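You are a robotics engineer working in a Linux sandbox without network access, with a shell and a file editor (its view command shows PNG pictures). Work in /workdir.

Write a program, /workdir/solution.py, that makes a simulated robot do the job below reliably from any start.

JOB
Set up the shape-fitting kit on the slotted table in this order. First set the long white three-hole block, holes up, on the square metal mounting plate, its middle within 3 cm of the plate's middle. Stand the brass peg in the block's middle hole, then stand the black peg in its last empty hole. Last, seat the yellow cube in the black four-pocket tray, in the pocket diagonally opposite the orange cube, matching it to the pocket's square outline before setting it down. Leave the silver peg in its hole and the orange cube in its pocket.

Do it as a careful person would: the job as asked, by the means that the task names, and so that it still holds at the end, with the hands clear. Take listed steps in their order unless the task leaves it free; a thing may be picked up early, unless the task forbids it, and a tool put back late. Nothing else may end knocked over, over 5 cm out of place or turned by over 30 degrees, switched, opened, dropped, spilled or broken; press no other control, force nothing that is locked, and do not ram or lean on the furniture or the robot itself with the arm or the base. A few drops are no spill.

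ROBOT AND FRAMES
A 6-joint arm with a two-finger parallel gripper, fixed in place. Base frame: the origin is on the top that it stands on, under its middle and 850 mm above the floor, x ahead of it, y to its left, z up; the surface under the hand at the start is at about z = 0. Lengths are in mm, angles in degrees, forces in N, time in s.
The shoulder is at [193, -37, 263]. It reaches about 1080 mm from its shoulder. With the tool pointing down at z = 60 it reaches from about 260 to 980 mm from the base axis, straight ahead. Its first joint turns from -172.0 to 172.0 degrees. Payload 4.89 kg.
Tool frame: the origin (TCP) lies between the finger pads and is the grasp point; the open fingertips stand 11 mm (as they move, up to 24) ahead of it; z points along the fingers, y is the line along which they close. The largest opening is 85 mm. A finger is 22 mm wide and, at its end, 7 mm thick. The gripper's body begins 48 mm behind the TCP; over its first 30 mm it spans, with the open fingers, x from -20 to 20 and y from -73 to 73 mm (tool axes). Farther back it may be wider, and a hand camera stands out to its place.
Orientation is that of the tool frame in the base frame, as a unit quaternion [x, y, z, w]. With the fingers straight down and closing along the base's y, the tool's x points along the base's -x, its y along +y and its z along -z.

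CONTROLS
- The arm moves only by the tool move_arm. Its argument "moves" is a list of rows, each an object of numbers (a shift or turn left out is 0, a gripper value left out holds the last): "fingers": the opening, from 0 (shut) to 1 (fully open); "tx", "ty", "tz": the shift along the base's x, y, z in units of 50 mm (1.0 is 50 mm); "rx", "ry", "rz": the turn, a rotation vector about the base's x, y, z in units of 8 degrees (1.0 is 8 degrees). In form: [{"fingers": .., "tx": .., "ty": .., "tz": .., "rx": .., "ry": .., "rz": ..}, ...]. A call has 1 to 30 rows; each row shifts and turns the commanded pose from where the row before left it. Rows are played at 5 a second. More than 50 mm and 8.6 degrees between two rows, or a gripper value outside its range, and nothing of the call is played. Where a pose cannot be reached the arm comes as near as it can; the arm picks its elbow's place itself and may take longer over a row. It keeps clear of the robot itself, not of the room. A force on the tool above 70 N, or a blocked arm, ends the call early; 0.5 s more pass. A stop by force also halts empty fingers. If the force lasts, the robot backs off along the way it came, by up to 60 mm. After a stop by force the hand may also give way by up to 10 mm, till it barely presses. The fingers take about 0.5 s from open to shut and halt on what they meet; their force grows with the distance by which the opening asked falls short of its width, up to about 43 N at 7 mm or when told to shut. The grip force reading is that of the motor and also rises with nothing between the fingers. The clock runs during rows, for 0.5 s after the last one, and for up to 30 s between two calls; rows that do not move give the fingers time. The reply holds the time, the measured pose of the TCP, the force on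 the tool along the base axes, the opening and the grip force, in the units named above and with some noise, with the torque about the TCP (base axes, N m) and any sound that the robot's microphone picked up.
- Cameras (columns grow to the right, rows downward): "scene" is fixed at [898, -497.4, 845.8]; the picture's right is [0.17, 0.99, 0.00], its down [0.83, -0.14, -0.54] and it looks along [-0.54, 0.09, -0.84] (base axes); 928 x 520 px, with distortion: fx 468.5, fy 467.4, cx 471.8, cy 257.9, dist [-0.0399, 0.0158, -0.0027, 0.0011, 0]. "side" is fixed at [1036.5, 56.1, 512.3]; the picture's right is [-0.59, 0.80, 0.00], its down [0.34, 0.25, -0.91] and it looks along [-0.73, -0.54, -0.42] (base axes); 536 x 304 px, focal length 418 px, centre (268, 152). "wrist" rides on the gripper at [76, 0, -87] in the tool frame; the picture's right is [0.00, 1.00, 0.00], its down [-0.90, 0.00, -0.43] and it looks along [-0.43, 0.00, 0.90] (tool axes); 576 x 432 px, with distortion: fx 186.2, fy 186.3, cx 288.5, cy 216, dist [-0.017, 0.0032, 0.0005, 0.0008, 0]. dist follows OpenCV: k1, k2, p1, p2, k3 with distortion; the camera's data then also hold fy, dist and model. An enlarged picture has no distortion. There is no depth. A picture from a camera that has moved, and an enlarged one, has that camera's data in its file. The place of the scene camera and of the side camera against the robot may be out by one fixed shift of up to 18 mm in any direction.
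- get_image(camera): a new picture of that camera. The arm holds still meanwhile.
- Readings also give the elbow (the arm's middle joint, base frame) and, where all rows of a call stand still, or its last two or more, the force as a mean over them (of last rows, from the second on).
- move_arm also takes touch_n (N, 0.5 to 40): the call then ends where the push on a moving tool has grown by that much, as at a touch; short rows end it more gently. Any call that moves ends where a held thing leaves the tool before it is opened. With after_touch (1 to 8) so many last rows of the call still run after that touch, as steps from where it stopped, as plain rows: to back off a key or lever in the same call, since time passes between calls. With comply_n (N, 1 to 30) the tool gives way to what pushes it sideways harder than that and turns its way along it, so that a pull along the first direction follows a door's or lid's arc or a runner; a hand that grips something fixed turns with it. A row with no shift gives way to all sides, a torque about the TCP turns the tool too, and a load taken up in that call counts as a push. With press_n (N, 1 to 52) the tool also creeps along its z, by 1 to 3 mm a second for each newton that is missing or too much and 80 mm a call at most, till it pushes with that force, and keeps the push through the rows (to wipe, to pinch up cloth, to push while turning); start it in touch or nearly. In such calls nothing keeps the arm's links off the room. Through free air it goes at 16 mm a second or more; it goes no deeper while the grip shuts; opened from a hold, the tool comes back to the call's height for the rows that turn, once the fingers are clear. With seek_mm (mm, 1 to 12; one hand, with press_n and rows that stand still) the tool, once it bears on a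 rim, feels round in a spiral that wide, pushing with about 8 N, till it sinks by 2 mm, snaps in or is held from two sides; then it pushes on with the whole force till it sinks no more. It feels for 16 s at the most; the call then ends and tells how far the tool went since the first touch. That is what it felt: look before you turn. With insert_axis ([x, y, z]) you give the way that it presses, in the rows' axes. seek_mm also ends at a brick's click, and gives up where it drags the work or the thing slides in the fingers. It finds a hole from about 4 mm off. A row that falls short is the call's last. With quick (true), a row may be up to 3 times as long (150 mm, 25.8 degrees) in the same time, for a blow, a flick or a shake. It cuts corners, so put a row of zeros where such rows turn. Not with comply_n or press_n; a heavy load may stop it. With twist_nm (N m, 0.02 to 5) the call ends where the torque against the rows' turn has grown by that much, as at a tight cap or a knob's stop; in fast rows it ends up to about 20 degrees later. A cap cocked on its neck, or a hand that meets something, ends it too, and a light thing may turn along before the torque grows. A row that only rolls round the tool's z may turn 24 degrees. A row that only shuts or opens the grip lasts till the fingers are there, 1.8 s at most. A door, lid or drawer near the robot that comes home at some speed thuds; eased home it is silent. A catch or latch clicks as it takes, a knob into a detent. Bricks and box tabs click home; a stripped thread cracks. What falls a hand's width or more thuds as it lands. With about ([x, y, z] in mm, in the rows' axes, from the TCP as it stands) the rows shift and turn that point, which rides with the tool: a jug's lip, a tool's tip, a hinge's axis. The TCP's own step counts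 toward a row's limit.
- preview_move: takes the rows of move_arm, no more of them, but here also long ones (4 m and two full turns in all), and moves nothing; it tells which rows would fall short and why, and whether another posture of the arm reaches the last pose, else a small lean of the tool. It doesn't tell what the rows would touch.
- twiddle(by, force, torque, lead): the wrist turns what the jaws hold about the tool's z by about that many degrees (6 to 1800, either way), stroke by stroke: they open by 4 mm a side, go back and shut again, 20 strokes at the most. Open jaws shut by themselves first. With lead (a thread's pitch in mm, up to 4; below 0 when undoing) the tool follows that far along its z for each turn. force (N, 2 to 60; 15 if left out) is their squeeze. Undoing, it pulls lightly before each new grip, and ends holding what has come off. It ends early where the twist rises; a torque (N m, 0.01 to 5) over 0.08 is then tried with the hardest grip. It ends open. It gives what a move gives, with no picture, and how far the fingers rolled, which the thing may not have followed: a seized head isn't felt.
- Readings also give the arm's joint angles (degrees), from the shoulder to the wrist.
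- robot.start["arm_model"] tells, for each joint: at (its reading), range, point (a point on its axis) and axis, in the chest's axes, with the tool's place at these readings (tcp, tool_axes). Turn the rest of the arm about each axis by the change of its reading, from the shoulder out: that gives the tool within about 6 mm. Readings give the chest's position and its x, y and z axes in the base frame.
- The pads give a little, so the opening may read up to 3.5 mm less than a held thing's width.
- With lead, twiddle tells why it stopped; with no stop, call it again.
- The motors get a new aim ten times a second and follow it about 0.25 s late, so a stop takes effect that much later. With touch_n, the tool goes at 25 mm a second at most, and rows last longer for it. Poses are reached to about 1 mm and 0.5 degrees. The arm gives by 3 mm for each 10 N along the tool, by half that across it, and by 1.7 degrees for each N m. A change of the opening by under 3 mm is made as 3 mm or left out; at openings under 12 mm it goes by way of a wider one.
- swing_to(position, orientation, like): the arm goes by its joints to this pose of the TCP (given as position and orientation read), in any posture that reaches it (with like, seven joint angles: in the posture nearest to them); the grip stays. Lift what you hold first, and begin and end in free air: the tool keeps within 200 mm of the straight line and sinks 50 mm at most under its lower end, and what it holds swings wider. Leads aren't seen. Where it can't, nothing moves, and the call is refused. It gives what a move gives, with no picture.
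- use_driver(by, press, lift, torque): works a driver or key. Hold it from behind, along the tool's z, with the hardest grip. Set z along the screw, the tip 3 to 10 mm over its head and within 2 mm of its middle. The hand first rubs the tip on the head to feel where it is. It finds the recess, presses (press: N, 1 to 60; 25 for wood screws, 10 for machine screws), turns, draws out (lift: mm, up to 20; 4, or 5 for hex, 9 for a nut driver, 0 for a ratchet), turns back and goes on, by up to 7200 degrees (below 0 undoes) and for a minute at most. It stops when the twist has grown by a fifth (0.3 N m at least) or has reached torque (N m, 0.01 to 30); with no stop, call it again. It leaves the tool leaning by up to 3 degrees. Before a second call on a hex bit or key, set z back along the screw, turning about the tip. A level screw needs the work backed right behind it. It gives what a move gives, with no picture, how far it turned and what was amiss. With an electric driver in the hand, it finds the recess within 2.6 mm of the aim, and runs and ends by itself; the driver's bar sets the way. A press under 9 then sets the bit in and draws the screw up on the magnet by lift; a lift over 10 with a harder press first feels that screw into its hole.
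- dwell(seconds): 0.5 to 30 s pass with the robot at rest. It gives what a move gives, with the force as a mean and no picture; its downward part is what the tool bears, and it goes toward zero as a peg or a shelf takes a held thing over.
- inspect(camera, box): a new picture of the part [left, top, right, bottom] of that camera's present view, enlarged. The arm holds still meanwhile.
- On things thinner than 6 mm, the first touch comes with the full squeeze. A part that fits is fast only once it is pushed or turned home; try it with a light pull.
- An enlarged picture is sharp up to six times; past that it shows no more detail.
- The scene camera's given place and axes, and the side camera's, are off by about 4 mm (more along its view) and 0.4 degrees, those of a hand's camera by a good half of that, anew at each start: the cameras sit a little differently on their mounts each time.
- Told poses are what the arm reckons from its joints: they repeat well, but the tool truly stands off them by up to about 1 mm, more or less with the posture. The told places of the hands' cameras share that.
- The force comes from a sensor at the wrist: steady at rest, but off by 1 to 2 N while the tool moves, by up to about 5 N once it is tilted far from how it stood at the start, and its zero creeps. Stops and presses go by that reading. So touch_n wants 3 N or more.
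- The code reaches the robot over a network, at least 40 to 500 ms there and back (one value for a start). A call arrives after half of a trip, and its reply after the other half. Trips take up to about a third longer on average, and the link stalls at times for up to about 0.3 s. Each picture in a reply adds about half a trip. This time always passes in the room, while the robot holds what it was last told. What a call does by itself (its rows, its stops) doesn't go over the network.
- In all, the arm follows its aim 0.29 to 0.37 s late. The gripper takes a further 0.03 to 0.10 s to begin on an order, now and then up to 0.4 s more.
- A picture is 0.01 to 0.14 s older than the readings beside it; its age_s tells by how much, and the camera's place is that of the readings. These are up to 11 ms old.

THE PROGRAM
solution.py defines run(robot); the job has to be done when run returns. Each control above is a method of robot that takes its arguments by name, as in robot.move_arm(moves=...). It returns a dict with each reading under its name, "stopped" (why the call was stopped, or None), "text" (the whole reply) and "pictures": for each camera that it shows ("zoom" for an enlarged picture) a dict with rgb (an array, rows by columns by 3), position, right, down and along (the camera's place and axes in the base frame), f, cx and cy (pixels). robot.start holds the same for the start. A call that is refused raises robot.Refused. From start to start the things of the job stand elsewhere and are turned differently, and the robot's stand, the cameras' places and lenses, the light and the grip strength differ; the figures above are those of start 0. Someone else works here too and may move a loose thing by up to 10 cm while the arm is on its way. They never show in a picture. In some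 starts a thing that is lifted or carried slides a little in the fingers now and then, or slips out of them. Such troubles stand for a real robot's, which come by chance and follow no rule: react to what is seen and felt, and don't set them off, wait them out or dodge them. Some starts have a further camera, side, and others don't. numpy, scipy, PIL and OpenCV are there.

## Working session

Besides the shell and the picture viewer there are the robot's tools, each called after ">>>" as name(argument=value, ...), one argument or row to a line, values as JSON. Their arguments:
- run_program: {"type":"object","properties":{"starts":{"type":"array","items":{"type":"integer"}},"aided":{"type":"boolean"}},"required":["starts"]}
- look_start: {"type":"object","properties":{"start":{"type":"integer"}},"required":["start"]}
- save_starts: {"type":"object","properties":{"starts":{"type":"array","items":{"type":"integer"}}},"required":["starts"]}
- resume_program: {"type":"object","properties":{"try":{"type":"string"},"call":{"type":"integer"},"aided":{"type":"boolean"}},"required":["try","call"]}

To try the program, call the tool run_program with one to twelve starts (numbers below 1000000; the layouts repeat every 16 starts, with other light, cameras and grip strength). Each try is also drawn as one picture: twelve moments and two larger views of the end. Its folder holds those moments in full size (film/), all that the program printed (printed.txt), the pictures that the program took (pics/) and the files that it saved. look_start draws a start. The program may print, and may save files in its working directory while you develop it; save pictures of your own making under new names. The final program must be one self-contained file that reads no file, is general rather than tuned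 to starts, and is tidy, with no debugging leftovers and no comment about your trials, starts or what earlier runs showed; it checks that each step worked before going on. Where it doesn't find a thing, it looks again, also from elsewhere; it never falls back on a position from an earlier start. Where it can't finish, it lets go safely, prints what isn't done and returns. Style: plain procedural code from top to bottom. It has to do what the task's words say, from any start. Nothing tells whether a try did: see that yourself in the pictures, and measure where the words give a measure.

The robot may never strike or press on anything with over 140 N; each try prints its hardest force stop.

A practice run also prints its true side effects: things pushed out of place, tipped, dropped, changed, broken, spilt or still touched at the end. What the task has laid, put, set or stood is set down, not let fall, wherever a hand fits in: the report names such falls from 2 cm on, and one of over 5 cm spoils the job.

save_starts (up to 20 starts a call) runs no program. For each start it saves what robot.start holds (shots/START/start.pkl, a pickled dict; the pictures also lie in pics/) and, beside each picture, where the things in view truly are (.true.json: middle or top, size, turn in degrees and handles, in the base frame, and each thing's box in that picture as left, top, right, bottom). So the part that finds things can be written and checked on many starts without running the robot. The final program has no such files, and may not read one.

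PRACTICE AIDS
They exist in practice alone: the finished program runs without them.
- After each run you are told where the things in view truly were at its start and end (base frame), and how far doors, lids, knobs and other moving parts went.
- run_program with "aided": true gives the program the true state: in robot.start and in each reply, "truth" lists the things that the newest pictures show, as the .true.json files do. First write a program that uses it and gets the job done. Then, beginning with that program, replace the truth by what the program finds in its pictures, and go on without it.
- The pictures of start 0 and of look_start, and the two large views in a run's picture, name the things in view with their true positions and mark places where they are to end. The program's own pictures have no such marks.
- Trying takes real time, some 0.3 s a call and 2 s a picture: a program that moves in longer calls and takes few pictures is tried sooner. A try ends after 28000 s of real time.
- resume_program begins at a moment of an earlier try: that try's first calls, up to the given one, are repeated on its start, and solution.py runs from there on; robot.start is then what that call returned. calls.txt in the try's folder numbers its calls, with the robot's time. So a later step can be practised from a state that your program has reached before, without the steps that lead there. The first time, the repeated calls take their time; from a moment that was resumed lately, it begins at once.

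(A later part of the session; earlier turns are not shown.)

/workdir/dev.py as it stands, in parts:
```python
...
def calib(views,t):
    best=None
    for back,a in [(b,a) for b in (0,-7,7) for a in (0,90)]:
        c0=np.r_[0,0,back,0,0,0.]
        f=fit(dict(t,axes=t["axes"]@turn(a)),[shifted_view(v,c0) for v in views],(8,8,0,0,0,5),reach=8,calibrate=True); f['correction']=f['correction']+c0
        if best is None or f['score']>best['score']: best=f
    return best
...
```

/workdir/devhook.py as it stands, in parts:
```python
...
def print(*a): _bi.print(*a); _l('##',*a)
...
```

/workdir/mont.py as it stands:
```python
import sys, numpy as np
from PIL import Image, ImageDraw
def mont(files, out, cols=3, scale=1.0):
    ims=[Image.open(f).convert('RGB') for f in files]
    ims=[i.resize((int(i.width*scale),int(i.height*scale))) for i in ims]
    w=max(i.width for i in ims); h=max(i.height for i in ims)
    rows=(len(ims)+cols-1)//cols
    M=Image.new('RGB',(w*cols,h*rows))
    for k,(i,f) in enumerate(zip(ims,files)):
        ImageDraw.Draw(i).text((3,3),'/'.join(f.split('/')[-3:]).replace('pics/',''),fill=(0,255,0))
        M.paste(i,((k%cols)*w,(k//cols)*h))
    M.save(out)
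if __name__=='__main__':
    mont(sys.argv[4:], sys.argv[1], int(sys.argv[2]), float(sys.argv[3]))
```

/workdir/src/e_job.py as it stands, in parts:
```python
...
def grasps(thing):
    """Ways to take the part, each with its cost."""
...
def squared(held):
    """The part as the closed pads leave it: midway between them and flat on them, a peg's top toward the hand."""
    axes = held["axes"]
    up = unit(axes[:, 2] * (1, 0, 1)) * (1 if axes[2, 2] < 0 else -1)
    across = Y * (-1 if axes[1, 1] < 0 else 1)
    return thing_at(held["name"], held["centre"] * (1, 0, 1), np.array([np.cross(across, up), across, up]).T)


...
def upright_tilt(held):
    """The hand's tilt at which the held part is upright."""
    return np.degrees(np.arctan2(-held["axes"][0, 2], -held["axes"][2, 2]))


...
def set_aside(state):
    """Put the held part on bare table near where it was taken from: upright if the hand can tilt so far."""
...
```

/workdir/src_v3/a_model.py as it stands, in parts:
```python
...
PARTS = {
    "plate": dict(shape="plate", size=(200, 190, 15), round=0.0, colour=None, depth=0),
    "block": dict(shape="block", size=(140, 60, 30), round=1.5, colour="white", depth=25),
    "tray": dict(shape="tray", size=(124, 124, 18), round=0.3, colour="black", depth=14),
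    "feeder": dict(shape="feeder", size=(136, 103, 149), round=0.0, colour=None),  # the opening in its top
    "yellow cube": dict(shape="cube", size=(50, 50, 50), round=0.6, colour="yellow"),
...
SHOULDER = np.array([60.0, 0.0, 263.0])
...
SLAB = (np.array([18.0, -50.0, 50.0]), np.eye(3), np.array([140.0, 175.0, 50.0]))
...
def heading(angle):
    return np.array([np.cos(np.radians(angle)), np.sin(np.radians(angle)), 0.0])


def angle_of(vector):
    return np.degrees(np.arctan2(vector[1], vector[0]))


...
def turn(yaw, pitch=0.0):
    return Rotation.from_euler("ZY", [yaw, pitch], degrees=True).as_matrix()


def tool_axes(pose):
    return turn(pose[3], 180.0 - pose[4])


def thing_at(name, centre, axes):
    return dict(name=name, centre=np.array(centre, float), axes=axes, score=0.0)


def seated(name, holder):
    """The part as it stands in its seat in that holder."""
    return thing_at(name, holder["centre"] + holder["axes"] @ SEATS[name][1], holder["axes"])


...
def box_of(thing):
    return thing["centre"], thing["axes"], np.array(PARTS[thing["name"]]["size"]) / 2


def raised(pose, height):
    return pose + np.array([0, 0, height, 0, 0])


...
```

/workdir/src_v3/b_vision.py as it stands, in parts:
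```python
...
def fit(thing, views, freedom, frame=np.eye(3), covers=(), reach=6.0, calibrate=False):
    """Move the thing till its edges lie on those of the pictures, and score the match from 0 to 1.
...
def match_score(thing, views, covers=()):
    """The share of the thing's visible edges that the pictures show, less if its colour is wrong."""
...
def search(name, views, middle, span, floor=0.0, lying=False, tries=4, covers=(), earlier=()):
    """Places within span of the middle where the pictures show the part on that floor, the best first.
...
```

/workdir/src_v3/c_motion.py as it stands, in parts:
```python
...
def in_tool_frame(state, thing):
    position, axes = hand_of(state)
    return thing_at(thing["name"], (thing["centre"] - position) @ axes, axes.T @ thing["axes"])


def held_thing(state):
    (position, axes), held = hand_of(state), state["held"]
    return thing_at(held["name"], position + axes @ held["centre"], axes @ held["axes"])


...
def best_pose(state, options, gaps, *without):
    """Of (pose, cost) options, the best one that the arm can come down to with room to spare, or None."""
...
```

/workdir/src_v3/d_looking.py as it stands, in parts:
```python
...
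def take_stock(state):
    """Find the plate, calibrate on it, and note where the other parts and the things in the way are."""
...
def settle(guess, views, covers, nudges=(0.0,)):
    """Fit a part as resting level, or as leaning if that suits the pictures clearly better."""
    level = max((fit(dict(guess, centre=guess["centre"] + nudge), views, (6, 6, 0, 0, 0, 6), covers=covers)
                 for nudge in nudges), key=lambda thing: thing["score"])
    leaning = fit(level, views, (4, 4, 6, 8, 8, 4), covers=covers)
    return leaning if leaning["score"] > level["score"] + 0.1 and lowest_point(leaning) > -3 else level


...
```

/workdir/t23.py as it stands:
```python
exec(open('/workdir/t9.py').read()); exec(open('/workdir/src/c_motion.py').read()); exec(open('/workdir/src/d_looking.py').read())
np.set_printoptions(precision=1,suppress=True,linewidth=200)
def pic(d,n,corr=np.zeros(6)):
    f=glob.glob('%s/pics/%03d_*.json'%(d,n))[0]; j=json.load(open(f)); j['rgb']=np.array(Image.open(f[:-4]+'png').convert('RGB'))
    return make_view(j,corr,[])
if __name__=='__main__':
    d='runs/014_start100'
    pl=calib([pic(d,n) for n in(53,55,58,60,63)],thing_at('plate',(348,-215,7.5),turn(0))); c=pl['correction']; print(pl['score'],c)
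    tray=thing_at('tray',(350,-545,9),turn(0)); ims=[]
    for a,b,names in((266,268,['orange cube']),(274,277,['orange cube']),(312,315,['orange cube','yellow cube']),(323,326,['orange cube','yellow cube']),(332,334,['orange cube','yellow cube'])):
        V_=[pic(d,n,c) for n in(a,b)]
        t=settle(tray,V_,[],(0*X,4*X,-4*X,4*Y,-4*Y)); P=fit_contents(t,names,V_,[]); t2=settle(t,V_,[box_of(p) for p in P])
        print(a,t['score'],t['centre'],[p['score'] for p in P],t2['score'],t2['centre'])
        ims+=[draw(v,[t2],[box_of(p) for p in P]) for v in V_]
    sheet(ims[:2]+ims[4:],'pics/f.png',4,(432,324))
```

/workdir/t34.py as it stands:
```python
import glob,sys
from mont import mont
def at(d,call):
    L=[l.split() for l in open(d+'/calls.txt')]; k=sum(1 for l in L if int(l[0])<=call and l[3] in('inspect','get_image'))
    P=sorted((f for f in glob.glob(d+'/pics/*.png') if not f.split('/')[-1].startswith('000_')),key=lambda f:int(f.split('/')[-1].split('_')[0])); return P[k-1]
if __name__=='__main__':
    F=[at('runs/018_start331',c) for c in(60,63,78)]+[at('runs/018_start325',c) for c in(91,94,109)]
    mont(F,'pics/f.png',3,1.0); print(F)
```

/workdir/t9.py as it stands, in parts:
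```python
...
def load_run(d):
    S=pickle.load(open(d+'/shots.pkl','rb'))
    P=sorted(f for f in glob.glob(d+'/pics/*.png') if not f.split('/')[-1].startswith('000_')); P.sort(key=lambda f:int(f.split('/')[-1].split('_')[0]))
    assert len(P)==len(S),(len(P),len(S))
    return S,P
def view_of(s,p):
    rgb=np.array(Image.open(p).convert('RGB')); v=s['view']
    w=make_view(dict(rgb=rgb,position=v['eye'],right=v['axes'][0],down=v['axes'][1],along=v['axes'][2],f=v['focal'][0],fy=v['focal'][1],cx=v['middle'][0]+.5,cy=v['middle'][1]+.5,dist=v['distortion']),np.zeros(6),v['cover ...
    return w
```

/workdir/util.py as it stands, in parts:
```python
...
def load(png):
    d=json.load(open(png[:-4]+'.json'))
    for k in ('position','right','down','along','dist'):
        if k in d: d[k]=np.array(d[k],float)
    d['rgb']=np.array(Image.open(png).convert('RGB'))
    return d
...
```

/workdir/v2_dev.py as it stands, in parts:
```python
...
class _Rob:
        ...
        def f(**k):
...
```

View /workdir/pics/f.png

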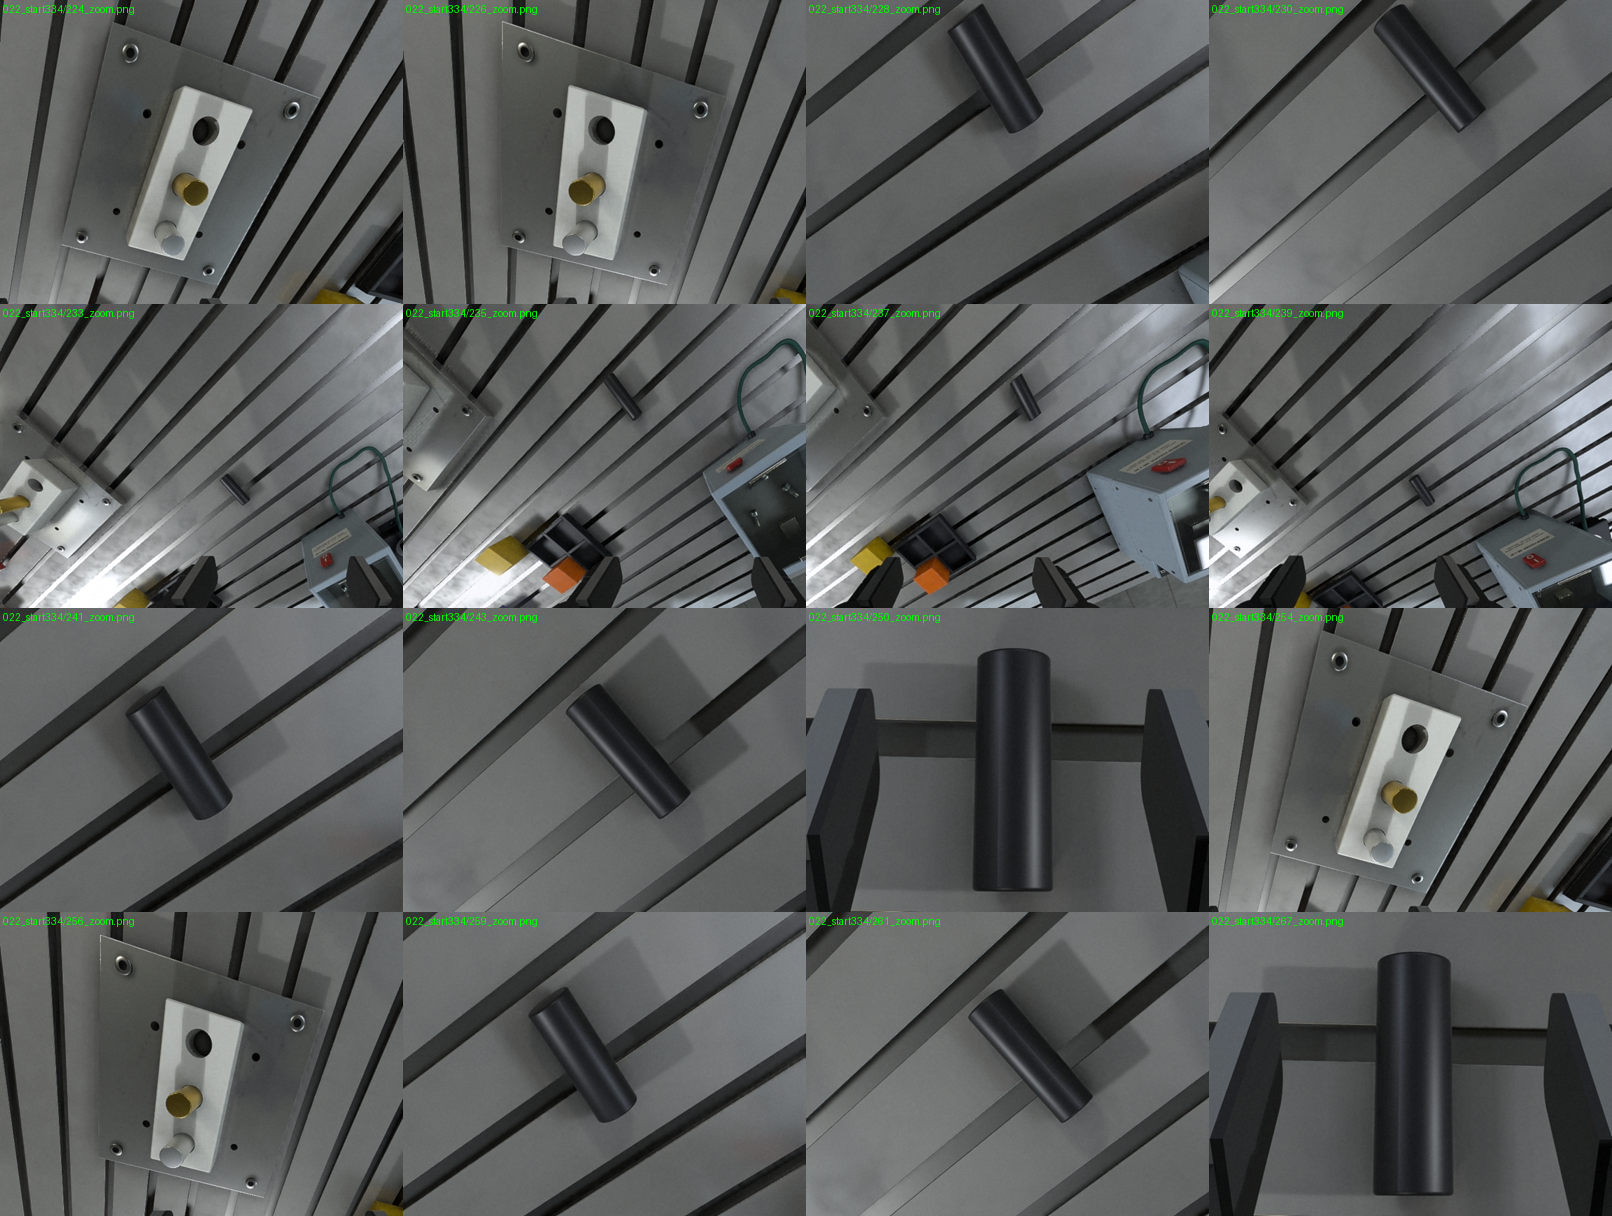

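```bash
cd /workdir && cat > t35.py <<'E'
exec(open('/workdir/t23.py').read().split("if __name__")[0])
from t34 import at
def P(d,call,c=np.zeros(6)): return pic(d,int(at(d,call).split('/')[-1].split('_')[0]),c)
def calib_of(d,pl):
    L=[l.split() for l in open(d+'/calls.txt')]; C=[int(l[0]) for l in L if l[3]=='inspect'][:5]
    return calib([P(d,c) for c in C],pl)['correction']
def parts_of(t,V):
    nm=t['name']; col=PARTS[nm]['colour']; s=match_score(t,V); PARTS[nm]['colour']=None; e=match_score(t,V); PARTS[nm]['colour']=col; return round(s,2),round(e,2)
if __name__=='__main__':
    d='runs/022_start334'; c=calib_of(d,thing_at('plate',(215,-551,7.5),turn(90)))
    peg=thing_at('black peg',(416,-265,10),turn(0,90))
    V=[P(d,k,c) for k in(209,211)]; t=fit(peg,V,(6,6,0,0,0,6)); print(t['centre'],t['axes'][:,2],parts_of(t,V))
    for k in(217,233):
        V=[P(d,k,c)]; u=fit(t,V,(5,5,0,0,0,5)); print(u['centre'],parts_of(u,V)); im=V[0]['image'].mean(2); print(np.percentile(im,80),im[100:300,260:330].mean(),np.percentile(im[100:300,260:330],[10,50,90]))
E
python t35.py
```

```text
[ 415.9 -264.3   10. ] [1. 0. 0.] (np.float64(0.97), np.float64(0.97))
[ 416.4 -263.5   10. ] (np.float64(0.3), np.float64(0.98))
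94.27578 46.32545 [29.2 41.3 69.9]
[ 416.1 -263.4   10. ] (np.float64(0.27), np.float64(0.98))
95.23492 49.02178 [29.6 44.4 75.9]
```

```bash
cd /workdir && awk '$1>86 {printf "%s%s ", $1, substr($4,1,1)}' runs/022_start419/calls.txt
```

```text
87m 88i 89m 90m 91i 92m 93m 94i 95p 96m 97d 98m 99m 100i 101m 102i 103m 104i 105m 106i 107m 108i 109m 110i 111m 112i 113m 114i 115m 116i 117m 118i 119p 120m 121m 122m 123i 124m 125m 126i 127m 128m 129i 130p 131m 132i 133m 134m 135m 136m 137m 138m 139i 140m 141i 142m 143i 144m 145i 146p 147m 148m 149m 150i 151m 152m 153i 154m 155m 156i 157p 158p 159m 160i 161m 162m 163m 164m 165m 166m 167i 168m 169i 170m 171i 172m 173i 174p 175m 176m 177m 178i 179m 180m 181i 182m 183m 184i 185p 186m 187d 188m 189m 190i 191m 192i 193m 194i 195m 196i 197m 198i 199m 200i 201m 202i 203m 204i 205m 206i 207m 208i 209p 210m 211m 212m 213i 214m 215m 216i 217m 218m 219m 220m 221m 222m 223i 224m 225i 226m 227i 228m 229i 230p 231m 232m 233m 234i 235m 236m 237i 238m 239m 240i 241p 242m 243d 244m 245m 246i 247m 248i 249m 250i 251m 252i 253m 254i 255m 256i 257m 258i 259m 260i 261m 262i 263m 264i 265p 266m 267m 268m 269i 270m 271m 272i 273m 274m 275d 276m 277m 278i 279m 280i 281m 282i 283m 284i 285m 286i 287m 288i 289m 290i 291m 292i 293m 294i 295m 296i 297p 298m 299m 300m 301i 302m 303m 304i 305m 306m 307m 308m 309m 310m 311i 312m 313i 314m 315i 316m 317i 318m 319i 320m 321i 322m 323i 324m 325i 326m 327i 328m 329i 330m 331i 332m 333i 334m 335i 336m 337i 338m 339i 340m 341i 342m 343i 344m 345i 346m 
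```

View /workdir/runs/022_start419/film.png

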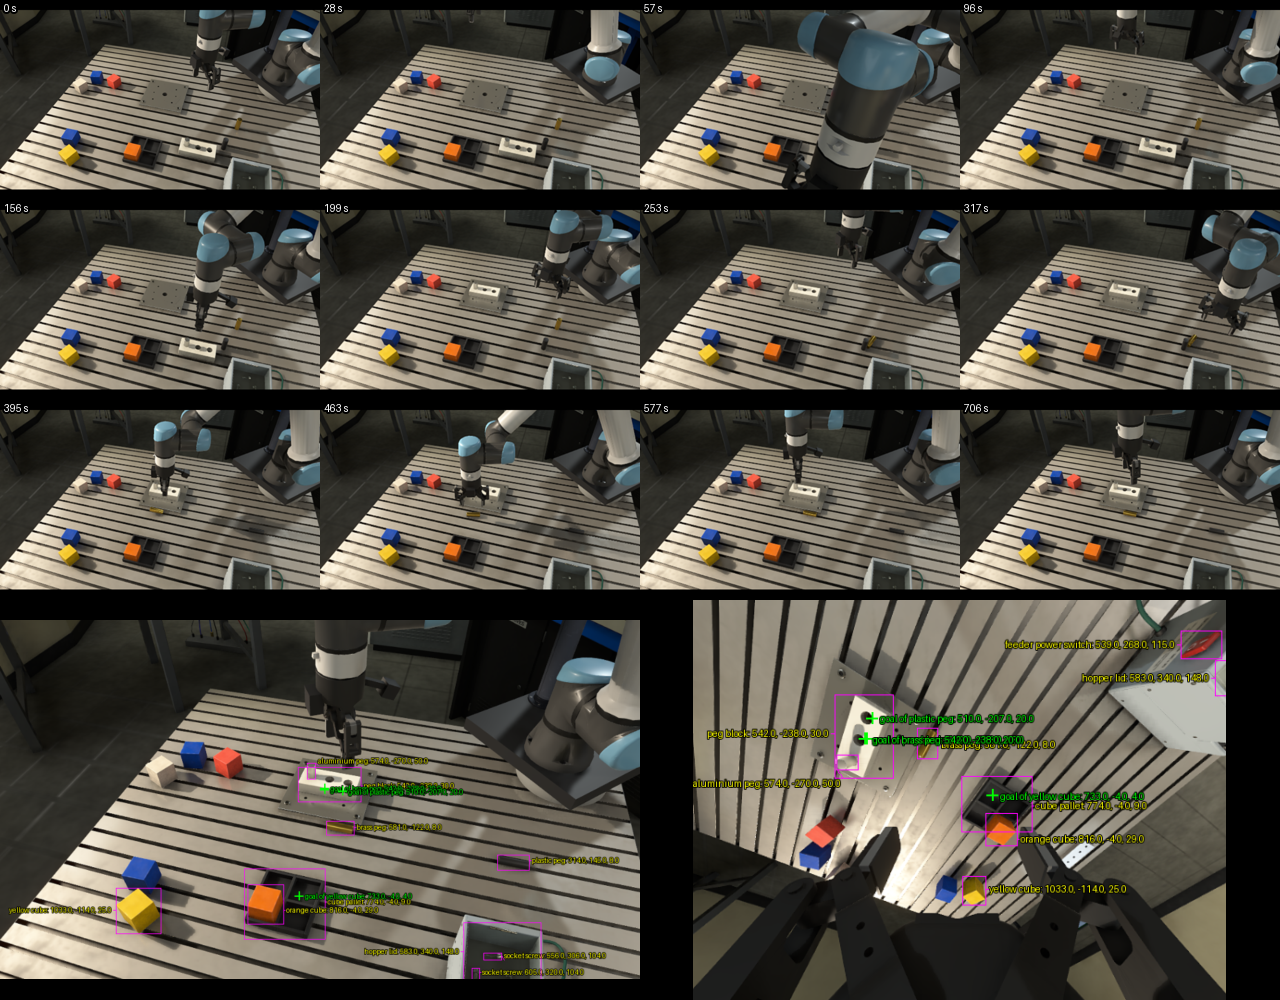

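```bash
cd /workdir && python - <<'E'
from t34 import *
d='runs/022_start419'
mont([at(d,c) for c in (118,126,132,145,153,156,160,173,216,229,237,240,264,272,304,319)],'pics/f.png',4,0.62)
E
cat > t36.py <<'E'
exec(open('/workdir/t35.py').read().split("if __name__")[0])
d='runs/022_start419'; c=calib_of(d,thing_at('plate',(542,-238,7.5),turn(135)))
for ks,g in(((227,229),None),((262,264),None),((294,296),None),((317,319),None)):
    V=[P(d,k,c) for k in ks]; mid=np.array([581,-122,0.]); G=search('brass peg',V,mid,60,0.,True,3)
    t=settle(G[0],V,[]); print(ks,t['centre'],t['axes'][:,2],round(t['score'],2),((t['centre']-(542,-238,0))@turn(135)))
E
python t36.py
```

```text
Traceback (most recent call last):
  File "/workdir/t36.py", line 1, in <module>
    exec(open('/workdir/t35.py').read().split("if __name__")[0])
    ~~~~^^^^^^^^^^^^^^^^^^^^^^^^^^^^^^^^^^^^^^^^^^^^^^^^^^^^^^^^
  File "<string>", line 1
    exec(open('/workdir/t23.py').read().split("
                                              ^
SyntaxError: unterminated string literal (detected at line 1)
```

View /workdir/pics/f.png

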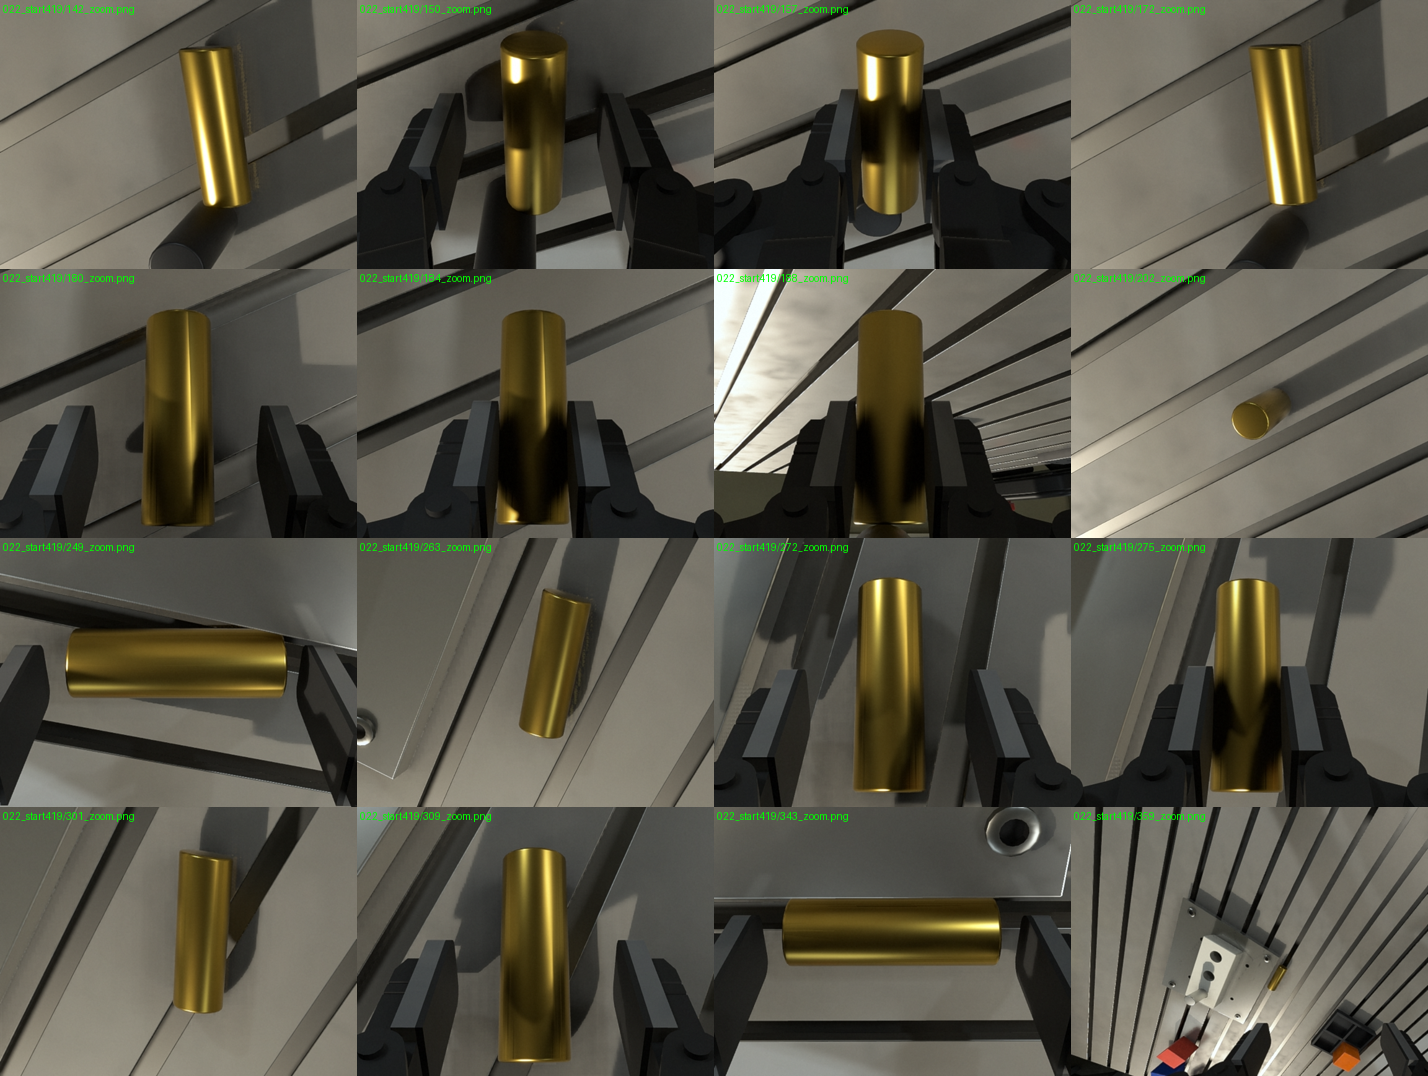

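```bash
cd /workdir && python - <<'E'
s=open('t35.py').read().replace('.split("if __name__")[0]','.split("if __"+"name__")[0]'); open('t35.py','w').write(s)
s=open('t36.py').read().replace('.split("if __name__")[0]','.split("if __"+"name__")[0]'); open('t36.py','w').write(s)
E
cat > t37.py <<'E'
exec(open('/workdir/t35.py').read().split("if __"+"name__")[0])
import re
R=[]
for d in sys.argv[2:]:
    try: S,Pn=load_run(d)
    except Exception: continue
    for kind,n,name in re.findall(r'(confirm|again|grip) #(\d+) .*?(black peg|tray|brass peg|yellow cube|orange cube)',open(d+'/log.txt').read()):
        n=int(n); s=S[min(n,len(S)-1)]; name={'orange cube':'tray'}.get(name,name)
        if kind=='grip':
            if not S[n-1]['held']: continue
            t=held_thing(dict(reading=S[n-1]['reading'],held=S[n-1]['held']))
        else: t=s['things'].get(name)
        if t is None or t['name']!=name: continue
        V=[view_of(S[k],Pn[k]) for k in ((n-2,n-1) if kind=='confirm' else (n-1,))]
        if kind=='grip': V=[dict(V[0],covers=V[0]['covers'][:-1])]
        cov=[box_of(x) for k,x in s['things'].items() if k=='orange cube' and name=='tray']
        V=[dict(v,covers=v['covers']+cov) for v in V]
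        a,e=parts_of(t,V)
        if e>0.55: R.append((kind,name,d,n,a/e))
pickle.dump(R,open(sys.argv[1],'wb'))
E
export OMP_NUM_THREADS=1; python t36.py; (python t37.py a.pkl runs/00[789]_* runs/010_* & python t37.py b.pkl runs/01[1237]_* ; wait); python - <<'E'
import pickle,numpy as np
R=pickle.load(open('a.pkl','rb'))+pickle.load(open('b.pkl','rb'))
for nm in('black peg','tray','brass peg','yellow cube'):
  for k in('confirm','again','grip'):
    v=sorted(r[4] for r in R if r[0]==k and r[1]==nm)
    if v: print(nm,k,len(v),np.round(v[:6],2).tolist())
E
```

```text
(227, 229) [ 640.4 -147.    10. ] [-0.8  0.5  0. ] 0.52 [  -5.3 -133.9   10. ]
(262, 264) [614.9 -95.3  10. ] [-0.9  0.3 -0. ] 0.93 [  49.4 -152.4   10. ]
(294, 296) [ 579.7 -123.    10. ] [-0.6  0.8  0. ] 0.57 [  54.7 -107.9   10. ]
(317, 319) [ 581.4 -121.5   10. ] [-0.7  0.7  0. ] 0.83 [  54.6 -110.3   10. ]
black peg confirm 75 [0.83, 0.98, 1.0, 1.0, 1.0, 1.0]
black peg again 147 [0.0, 0.63, 0.64, 0.72, 0.76, 0.81]
black peg grip 174 [0.94, 1.0, 1.0, 1.0, 1.0, 1.0]
tray confirm 102 [0.56, 0.59, 0.67, 0.7, 0.74, 0.75]
brass peg confirm 79 [1.0, 1.0, 1.0, 1.0, 1.0, 1.0]
brass peg again 152 [1.0, 1.0, 1.0, 1.0, 1.0, 1.0]
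brass peg grip 167 [1.0, 1.0, 1.0, 1.0, 1.0, 1.0]
yellow cube confirm 68 [1.0, 1.0, 1.0, 1.0, 1.0, 1.0]
yellow cube again 124 [1.0, 1.0, 1.0, 1.0, 1.0, 1.0]
yellow cube grip 148 [1.0, 1.0, 1.0, 1.0, 1.0, 1.0]
```

```bash
cd /workdir && python - <<'E'
import re,glob,numpy as np
F={}
for f in sorted(glob.glob('runs/0*_start*/log.txt')):
    prev=''
    for l in open(f):
        m=re.search(r' line (None|\[.*?\]) (tray|block) .*? s(\d\.\d\d)',l)
        if m:
            first='route' in prev2
            F.setdefault((m[2],first),[]).append((float(m[3]),f[5:20]))
        prev2,prev=prev,l
for k,v in F.items(): print(k,len(v),sorted(v)[:7])
E
grep -B3 -A3 -m1 "" /dev/null; python - <<'E'
import pickle
R=pickle.load(open('/workdir/a.pkl','rb'))+pickle.load(open('/workdir/b.pkl','rb'))
print([r for r in R if r[1]=='black peg' and r[4]<.7])
E
```

```text
('block', True) 152 [(0.11, '008_start5/log.'), (0.12, '009_start25/log'), (0.13, '016_start116/lo'), (0.14, '009_start24/log'), (0.16, '008_start13/log'), (0.16, '010_start1002/l'), (0.16, '017_start5001/l')]
('block', False) 239 [(0.06, '010_start2002/l'), (0.08, '017_start5001/l'), (0.09, '017_start5001/l'), (0.1, '009_start22/log'), (0.1, '009_start25/log'), (0.16, '009_start9/log.'), (0.16, '016_start116/lo')]
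('tray', True) 48 [(0.11, '011_start1000/l'), (0.12, '010_start1000/l'), (0.17, '010_start1002/l'), (0.81, '013_start4013/l'), (0.91, '011_start2003/l'), (0.92, '011_start2004/l'), (0.93, '009_start26/log')]
('tray', False) 83 [(0.45, '008_start7/log.'), (0.5, '008_start7/log.'), (0.53, '013_start4007/l'), (0.71, '011_start2004/l'), (0.72, '008_start5/log.'), (0.78, '007_start16/log'), (0.78, '009_start11/log')]
[('again', 'black peg', 'runs/010_start1002', 254, np.float64(0.64)), ('again', 'black peg', 'runs/011_start3001', 99, np.float64(0.0)), ('again', 'black peg', 'runs/017_start5006', 260, np.float64(0.63))]
```

```bash
cd /workdir && cat > t36.py <<'E'
exec(open('/workdir/t35.py').read().split("if __"+"name__")[0]); exec(open('/workdir/src/e_job.py').read())
d='runs/022_start419'; c=calib_of(d,thing_at('plate',(542,-238,7.5),turn(135)))
plate=thing_at('plate',(542,-238,7.5),turn(135)); block=thing_at('block',(542,-238,30),turn(135))
cov=[box_of(t) for t in(plate,block,seated('silver peg',block))]
for ks in((294,296),(327,329),(335,337),(343,345)):
    V=[P(d,k,c) for k in ks]; t=settle(thing_at('brass peg',(581,-122,10),turn(135,90)),V,cov,(0*X,4*X,-4*X,4*Y,-4*Y)); print(ks,t['centre'],t['axes'][:,2]*100,round(t['score'],2))
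E
python t36.py
```

```text
(294, 296) [ 581.  -121.9    8.1] [-70.6  70.8  -0.7] 0.96
(327, 329) [ 581.4 -122.3    7.2] [-70.8  70.7  -0.6] 0.91
(335, 337) [ 581.4 -122.1    7.7] [-70.7  70.7  -0.5] 0.95
(343, 345) [ 581.3 -122.1    8. ] [-70.7  70.7  -0.5] 0.96
```

```bash
cd /workdir && cat > t38.py <<'E'
# replay take_stock of an unaided run from its saved pictures
exec(open('/workdir/t35.py').read().split("if __"+"name__")[0]); exec(open('/workdir/src/e_job.py').read())
def stock(d):
    L=[l.split() for l in open(d+'/calls.txt')]; G=[]
    for l in L:
        if l[3]=='inspect': break
        if l[3]=='get_image': G.append(int(l[0]))
    I=iter([int(l[0]) for l in L if l[3]=='inspect'])
    sc=json.load(open(glob.glob(d+'/pics/000_scene.json')[0])); eye,along=np.array(sc['position']),np.array(sc['along']); aim=angle_of(eye-along*eye[2]/along[2]-SHOULDER)
    g=globals(); g['survey']=lambda s:([P(d,k) for k in G],SHOULDER+450*heading(aim)); g['view_from_above']=g['take_view']=lambda *a,**k:P(d,next(I)); g['follow']=lambda *a:0; g['pose_of']=lambda s:np.zeros(5)
    st=dict(correction=np.zeros(6),things={},clutter=[SLAB],doubtful=[],held=None,tallest=150)
    take_stock(st); return st
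if __name__=='__main__':
  for d in sys.argv[1:]:
    st=stock(d); print(d,len(st['spots']),len(st['clutter']),st['tallest'],[(n[:5],t['centre'][:2].round().astype(int).tolist(),round(float(t['score']),2)) for n,t in st['things'].items()],flush=True)
    pickle.dump({k:v for k,v in st.items() if k!='first_views'},open('stock_%s.pkl'%d.split('start')[-1],'wb'))
E
OMP_NUM_THREADS=1 python t38.py runs/022_start419; python - <<'E'
exec(open('/workdir/dev.py').read()); import pickle
st=pickle.load(open('/workdir/stock_419.pkl','rb')); sp=st['spots']; im=np.full((700,900,3),255,np.uint8)
f=lambda p:(int(p[0]-200),int(450-p[1]))
for p in sp: cv2.circle(im,f(p),1,(0,160,0),-1)
for bs,col in((st['clutter']+[box_of(t) for t in st['things'].values()],(0,0,0)),(st['doubtful'],(255,0,0))):
    for c,a,h in bs: cv2.polylines(im,[np.array([f(c+a@(h*(x,y,0))) for x,y in((1,1),(1,-1),(-1,-1),(-1,1))])],True,col)
from PIL import Image; Image.fromarray(im).save('/workdir/pics/f.png')
E
```

```text
runs/022_start419 568 10 60.0 [('plate', [542, -239], 0.86), ('tray', [775, -4], 0.66), ('block', [587, 99], 0.76), ('yello', [1034, -115], 0.8), ('brass', [371, 88], 0.62), ('black', [487, 138], 0.78)]
```

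View /workdir/pics/f.png

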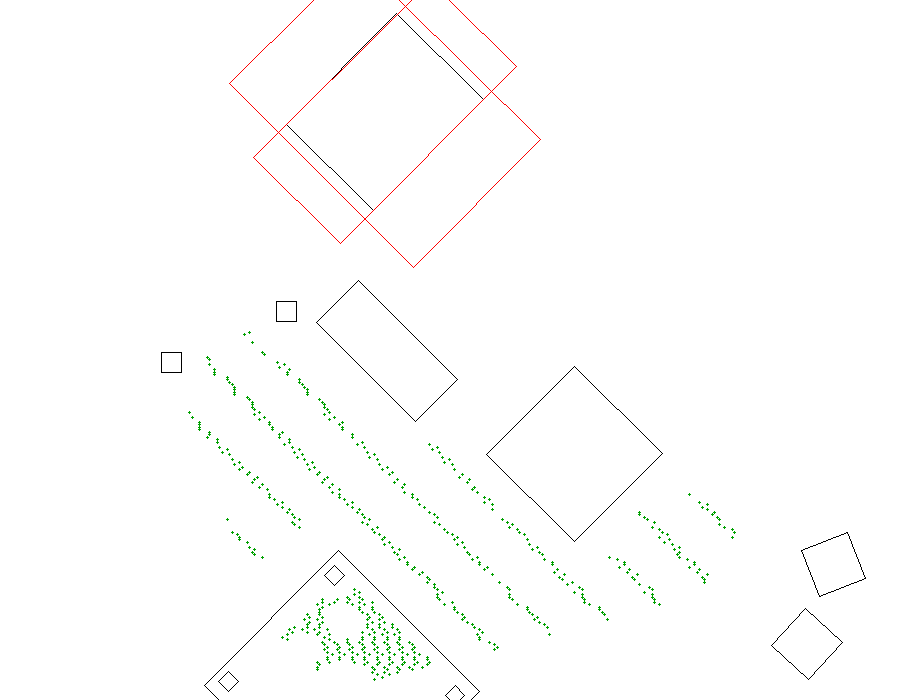

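```bash
cd /workdir && cat > t39.py <<'E'
exec(open('/workdir/t35.py').read().split("if __"+"name__")[0]); exec(open('/workdir/src/e_job.py').read())
d='runs/022_start419'; st=pickle.load(open('stock_419.pkl','rb')); c=st['correction']
st['things']['block']=thing_at('block',(542,-238,30),turn(135))
V=[P(d,k,c) for k in(116,118)]; t=settle(search('brass peg',V,np.array([455,120,0.]),60,0.,True,3)[0],V,[]); print(t['centre'],t['axes'][:,2],t['score']); st['things']['brass peg']=t
for k in(126,129,132,153,156,160):
    j=json.load(open(at(d,k)[:-3]+'json')); print(k,j['position'],np.round(angle_of(np.array(j['right']))-90))
class R:
    def preview_move(s,**k): return dict(text='')
def at_pose(p): st['reading']=dict(position=p[:3],orientation=Rotation.from_matrix(tool_axes(p)).as_quat(),finger_gap=20)
st['robot']=R(); at_pose(np.r_[450,100,200,20,0.])
g=best_pose(st,grasps(t),(45,20),'brass peg'); print('grasp',g); at_pose(g); st['held']=squared(in_tool_frame(st,t)); at_pose(raised(g,40)); print(upright_tilt(st['held']))
def travel(s,goal): print('aside',goal); raise SystemExit
set_aside(st)
E
python t39.py
```

```text
[447.  133.8  10. ] [0.9 0.4 0. ] 0.9045454545454545
126 [376.5, 105.4, 112.4] 21.0
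129 [376.2, 105.3, 152.5] 21.0
132 [370.6, 103.4, 168.2] 20.0
153 [466.3, 140.3, 143.8] 20.0
156 [465.2, 140.0, 183.8] 20.0
160 [316.5, 175.1, 93.5] -20.0
grasp [433.1 128.3  26.4  21.4   0. ]
89.99999999700698
aside [445.9  32.4  26.4  20.   -0. ]
```

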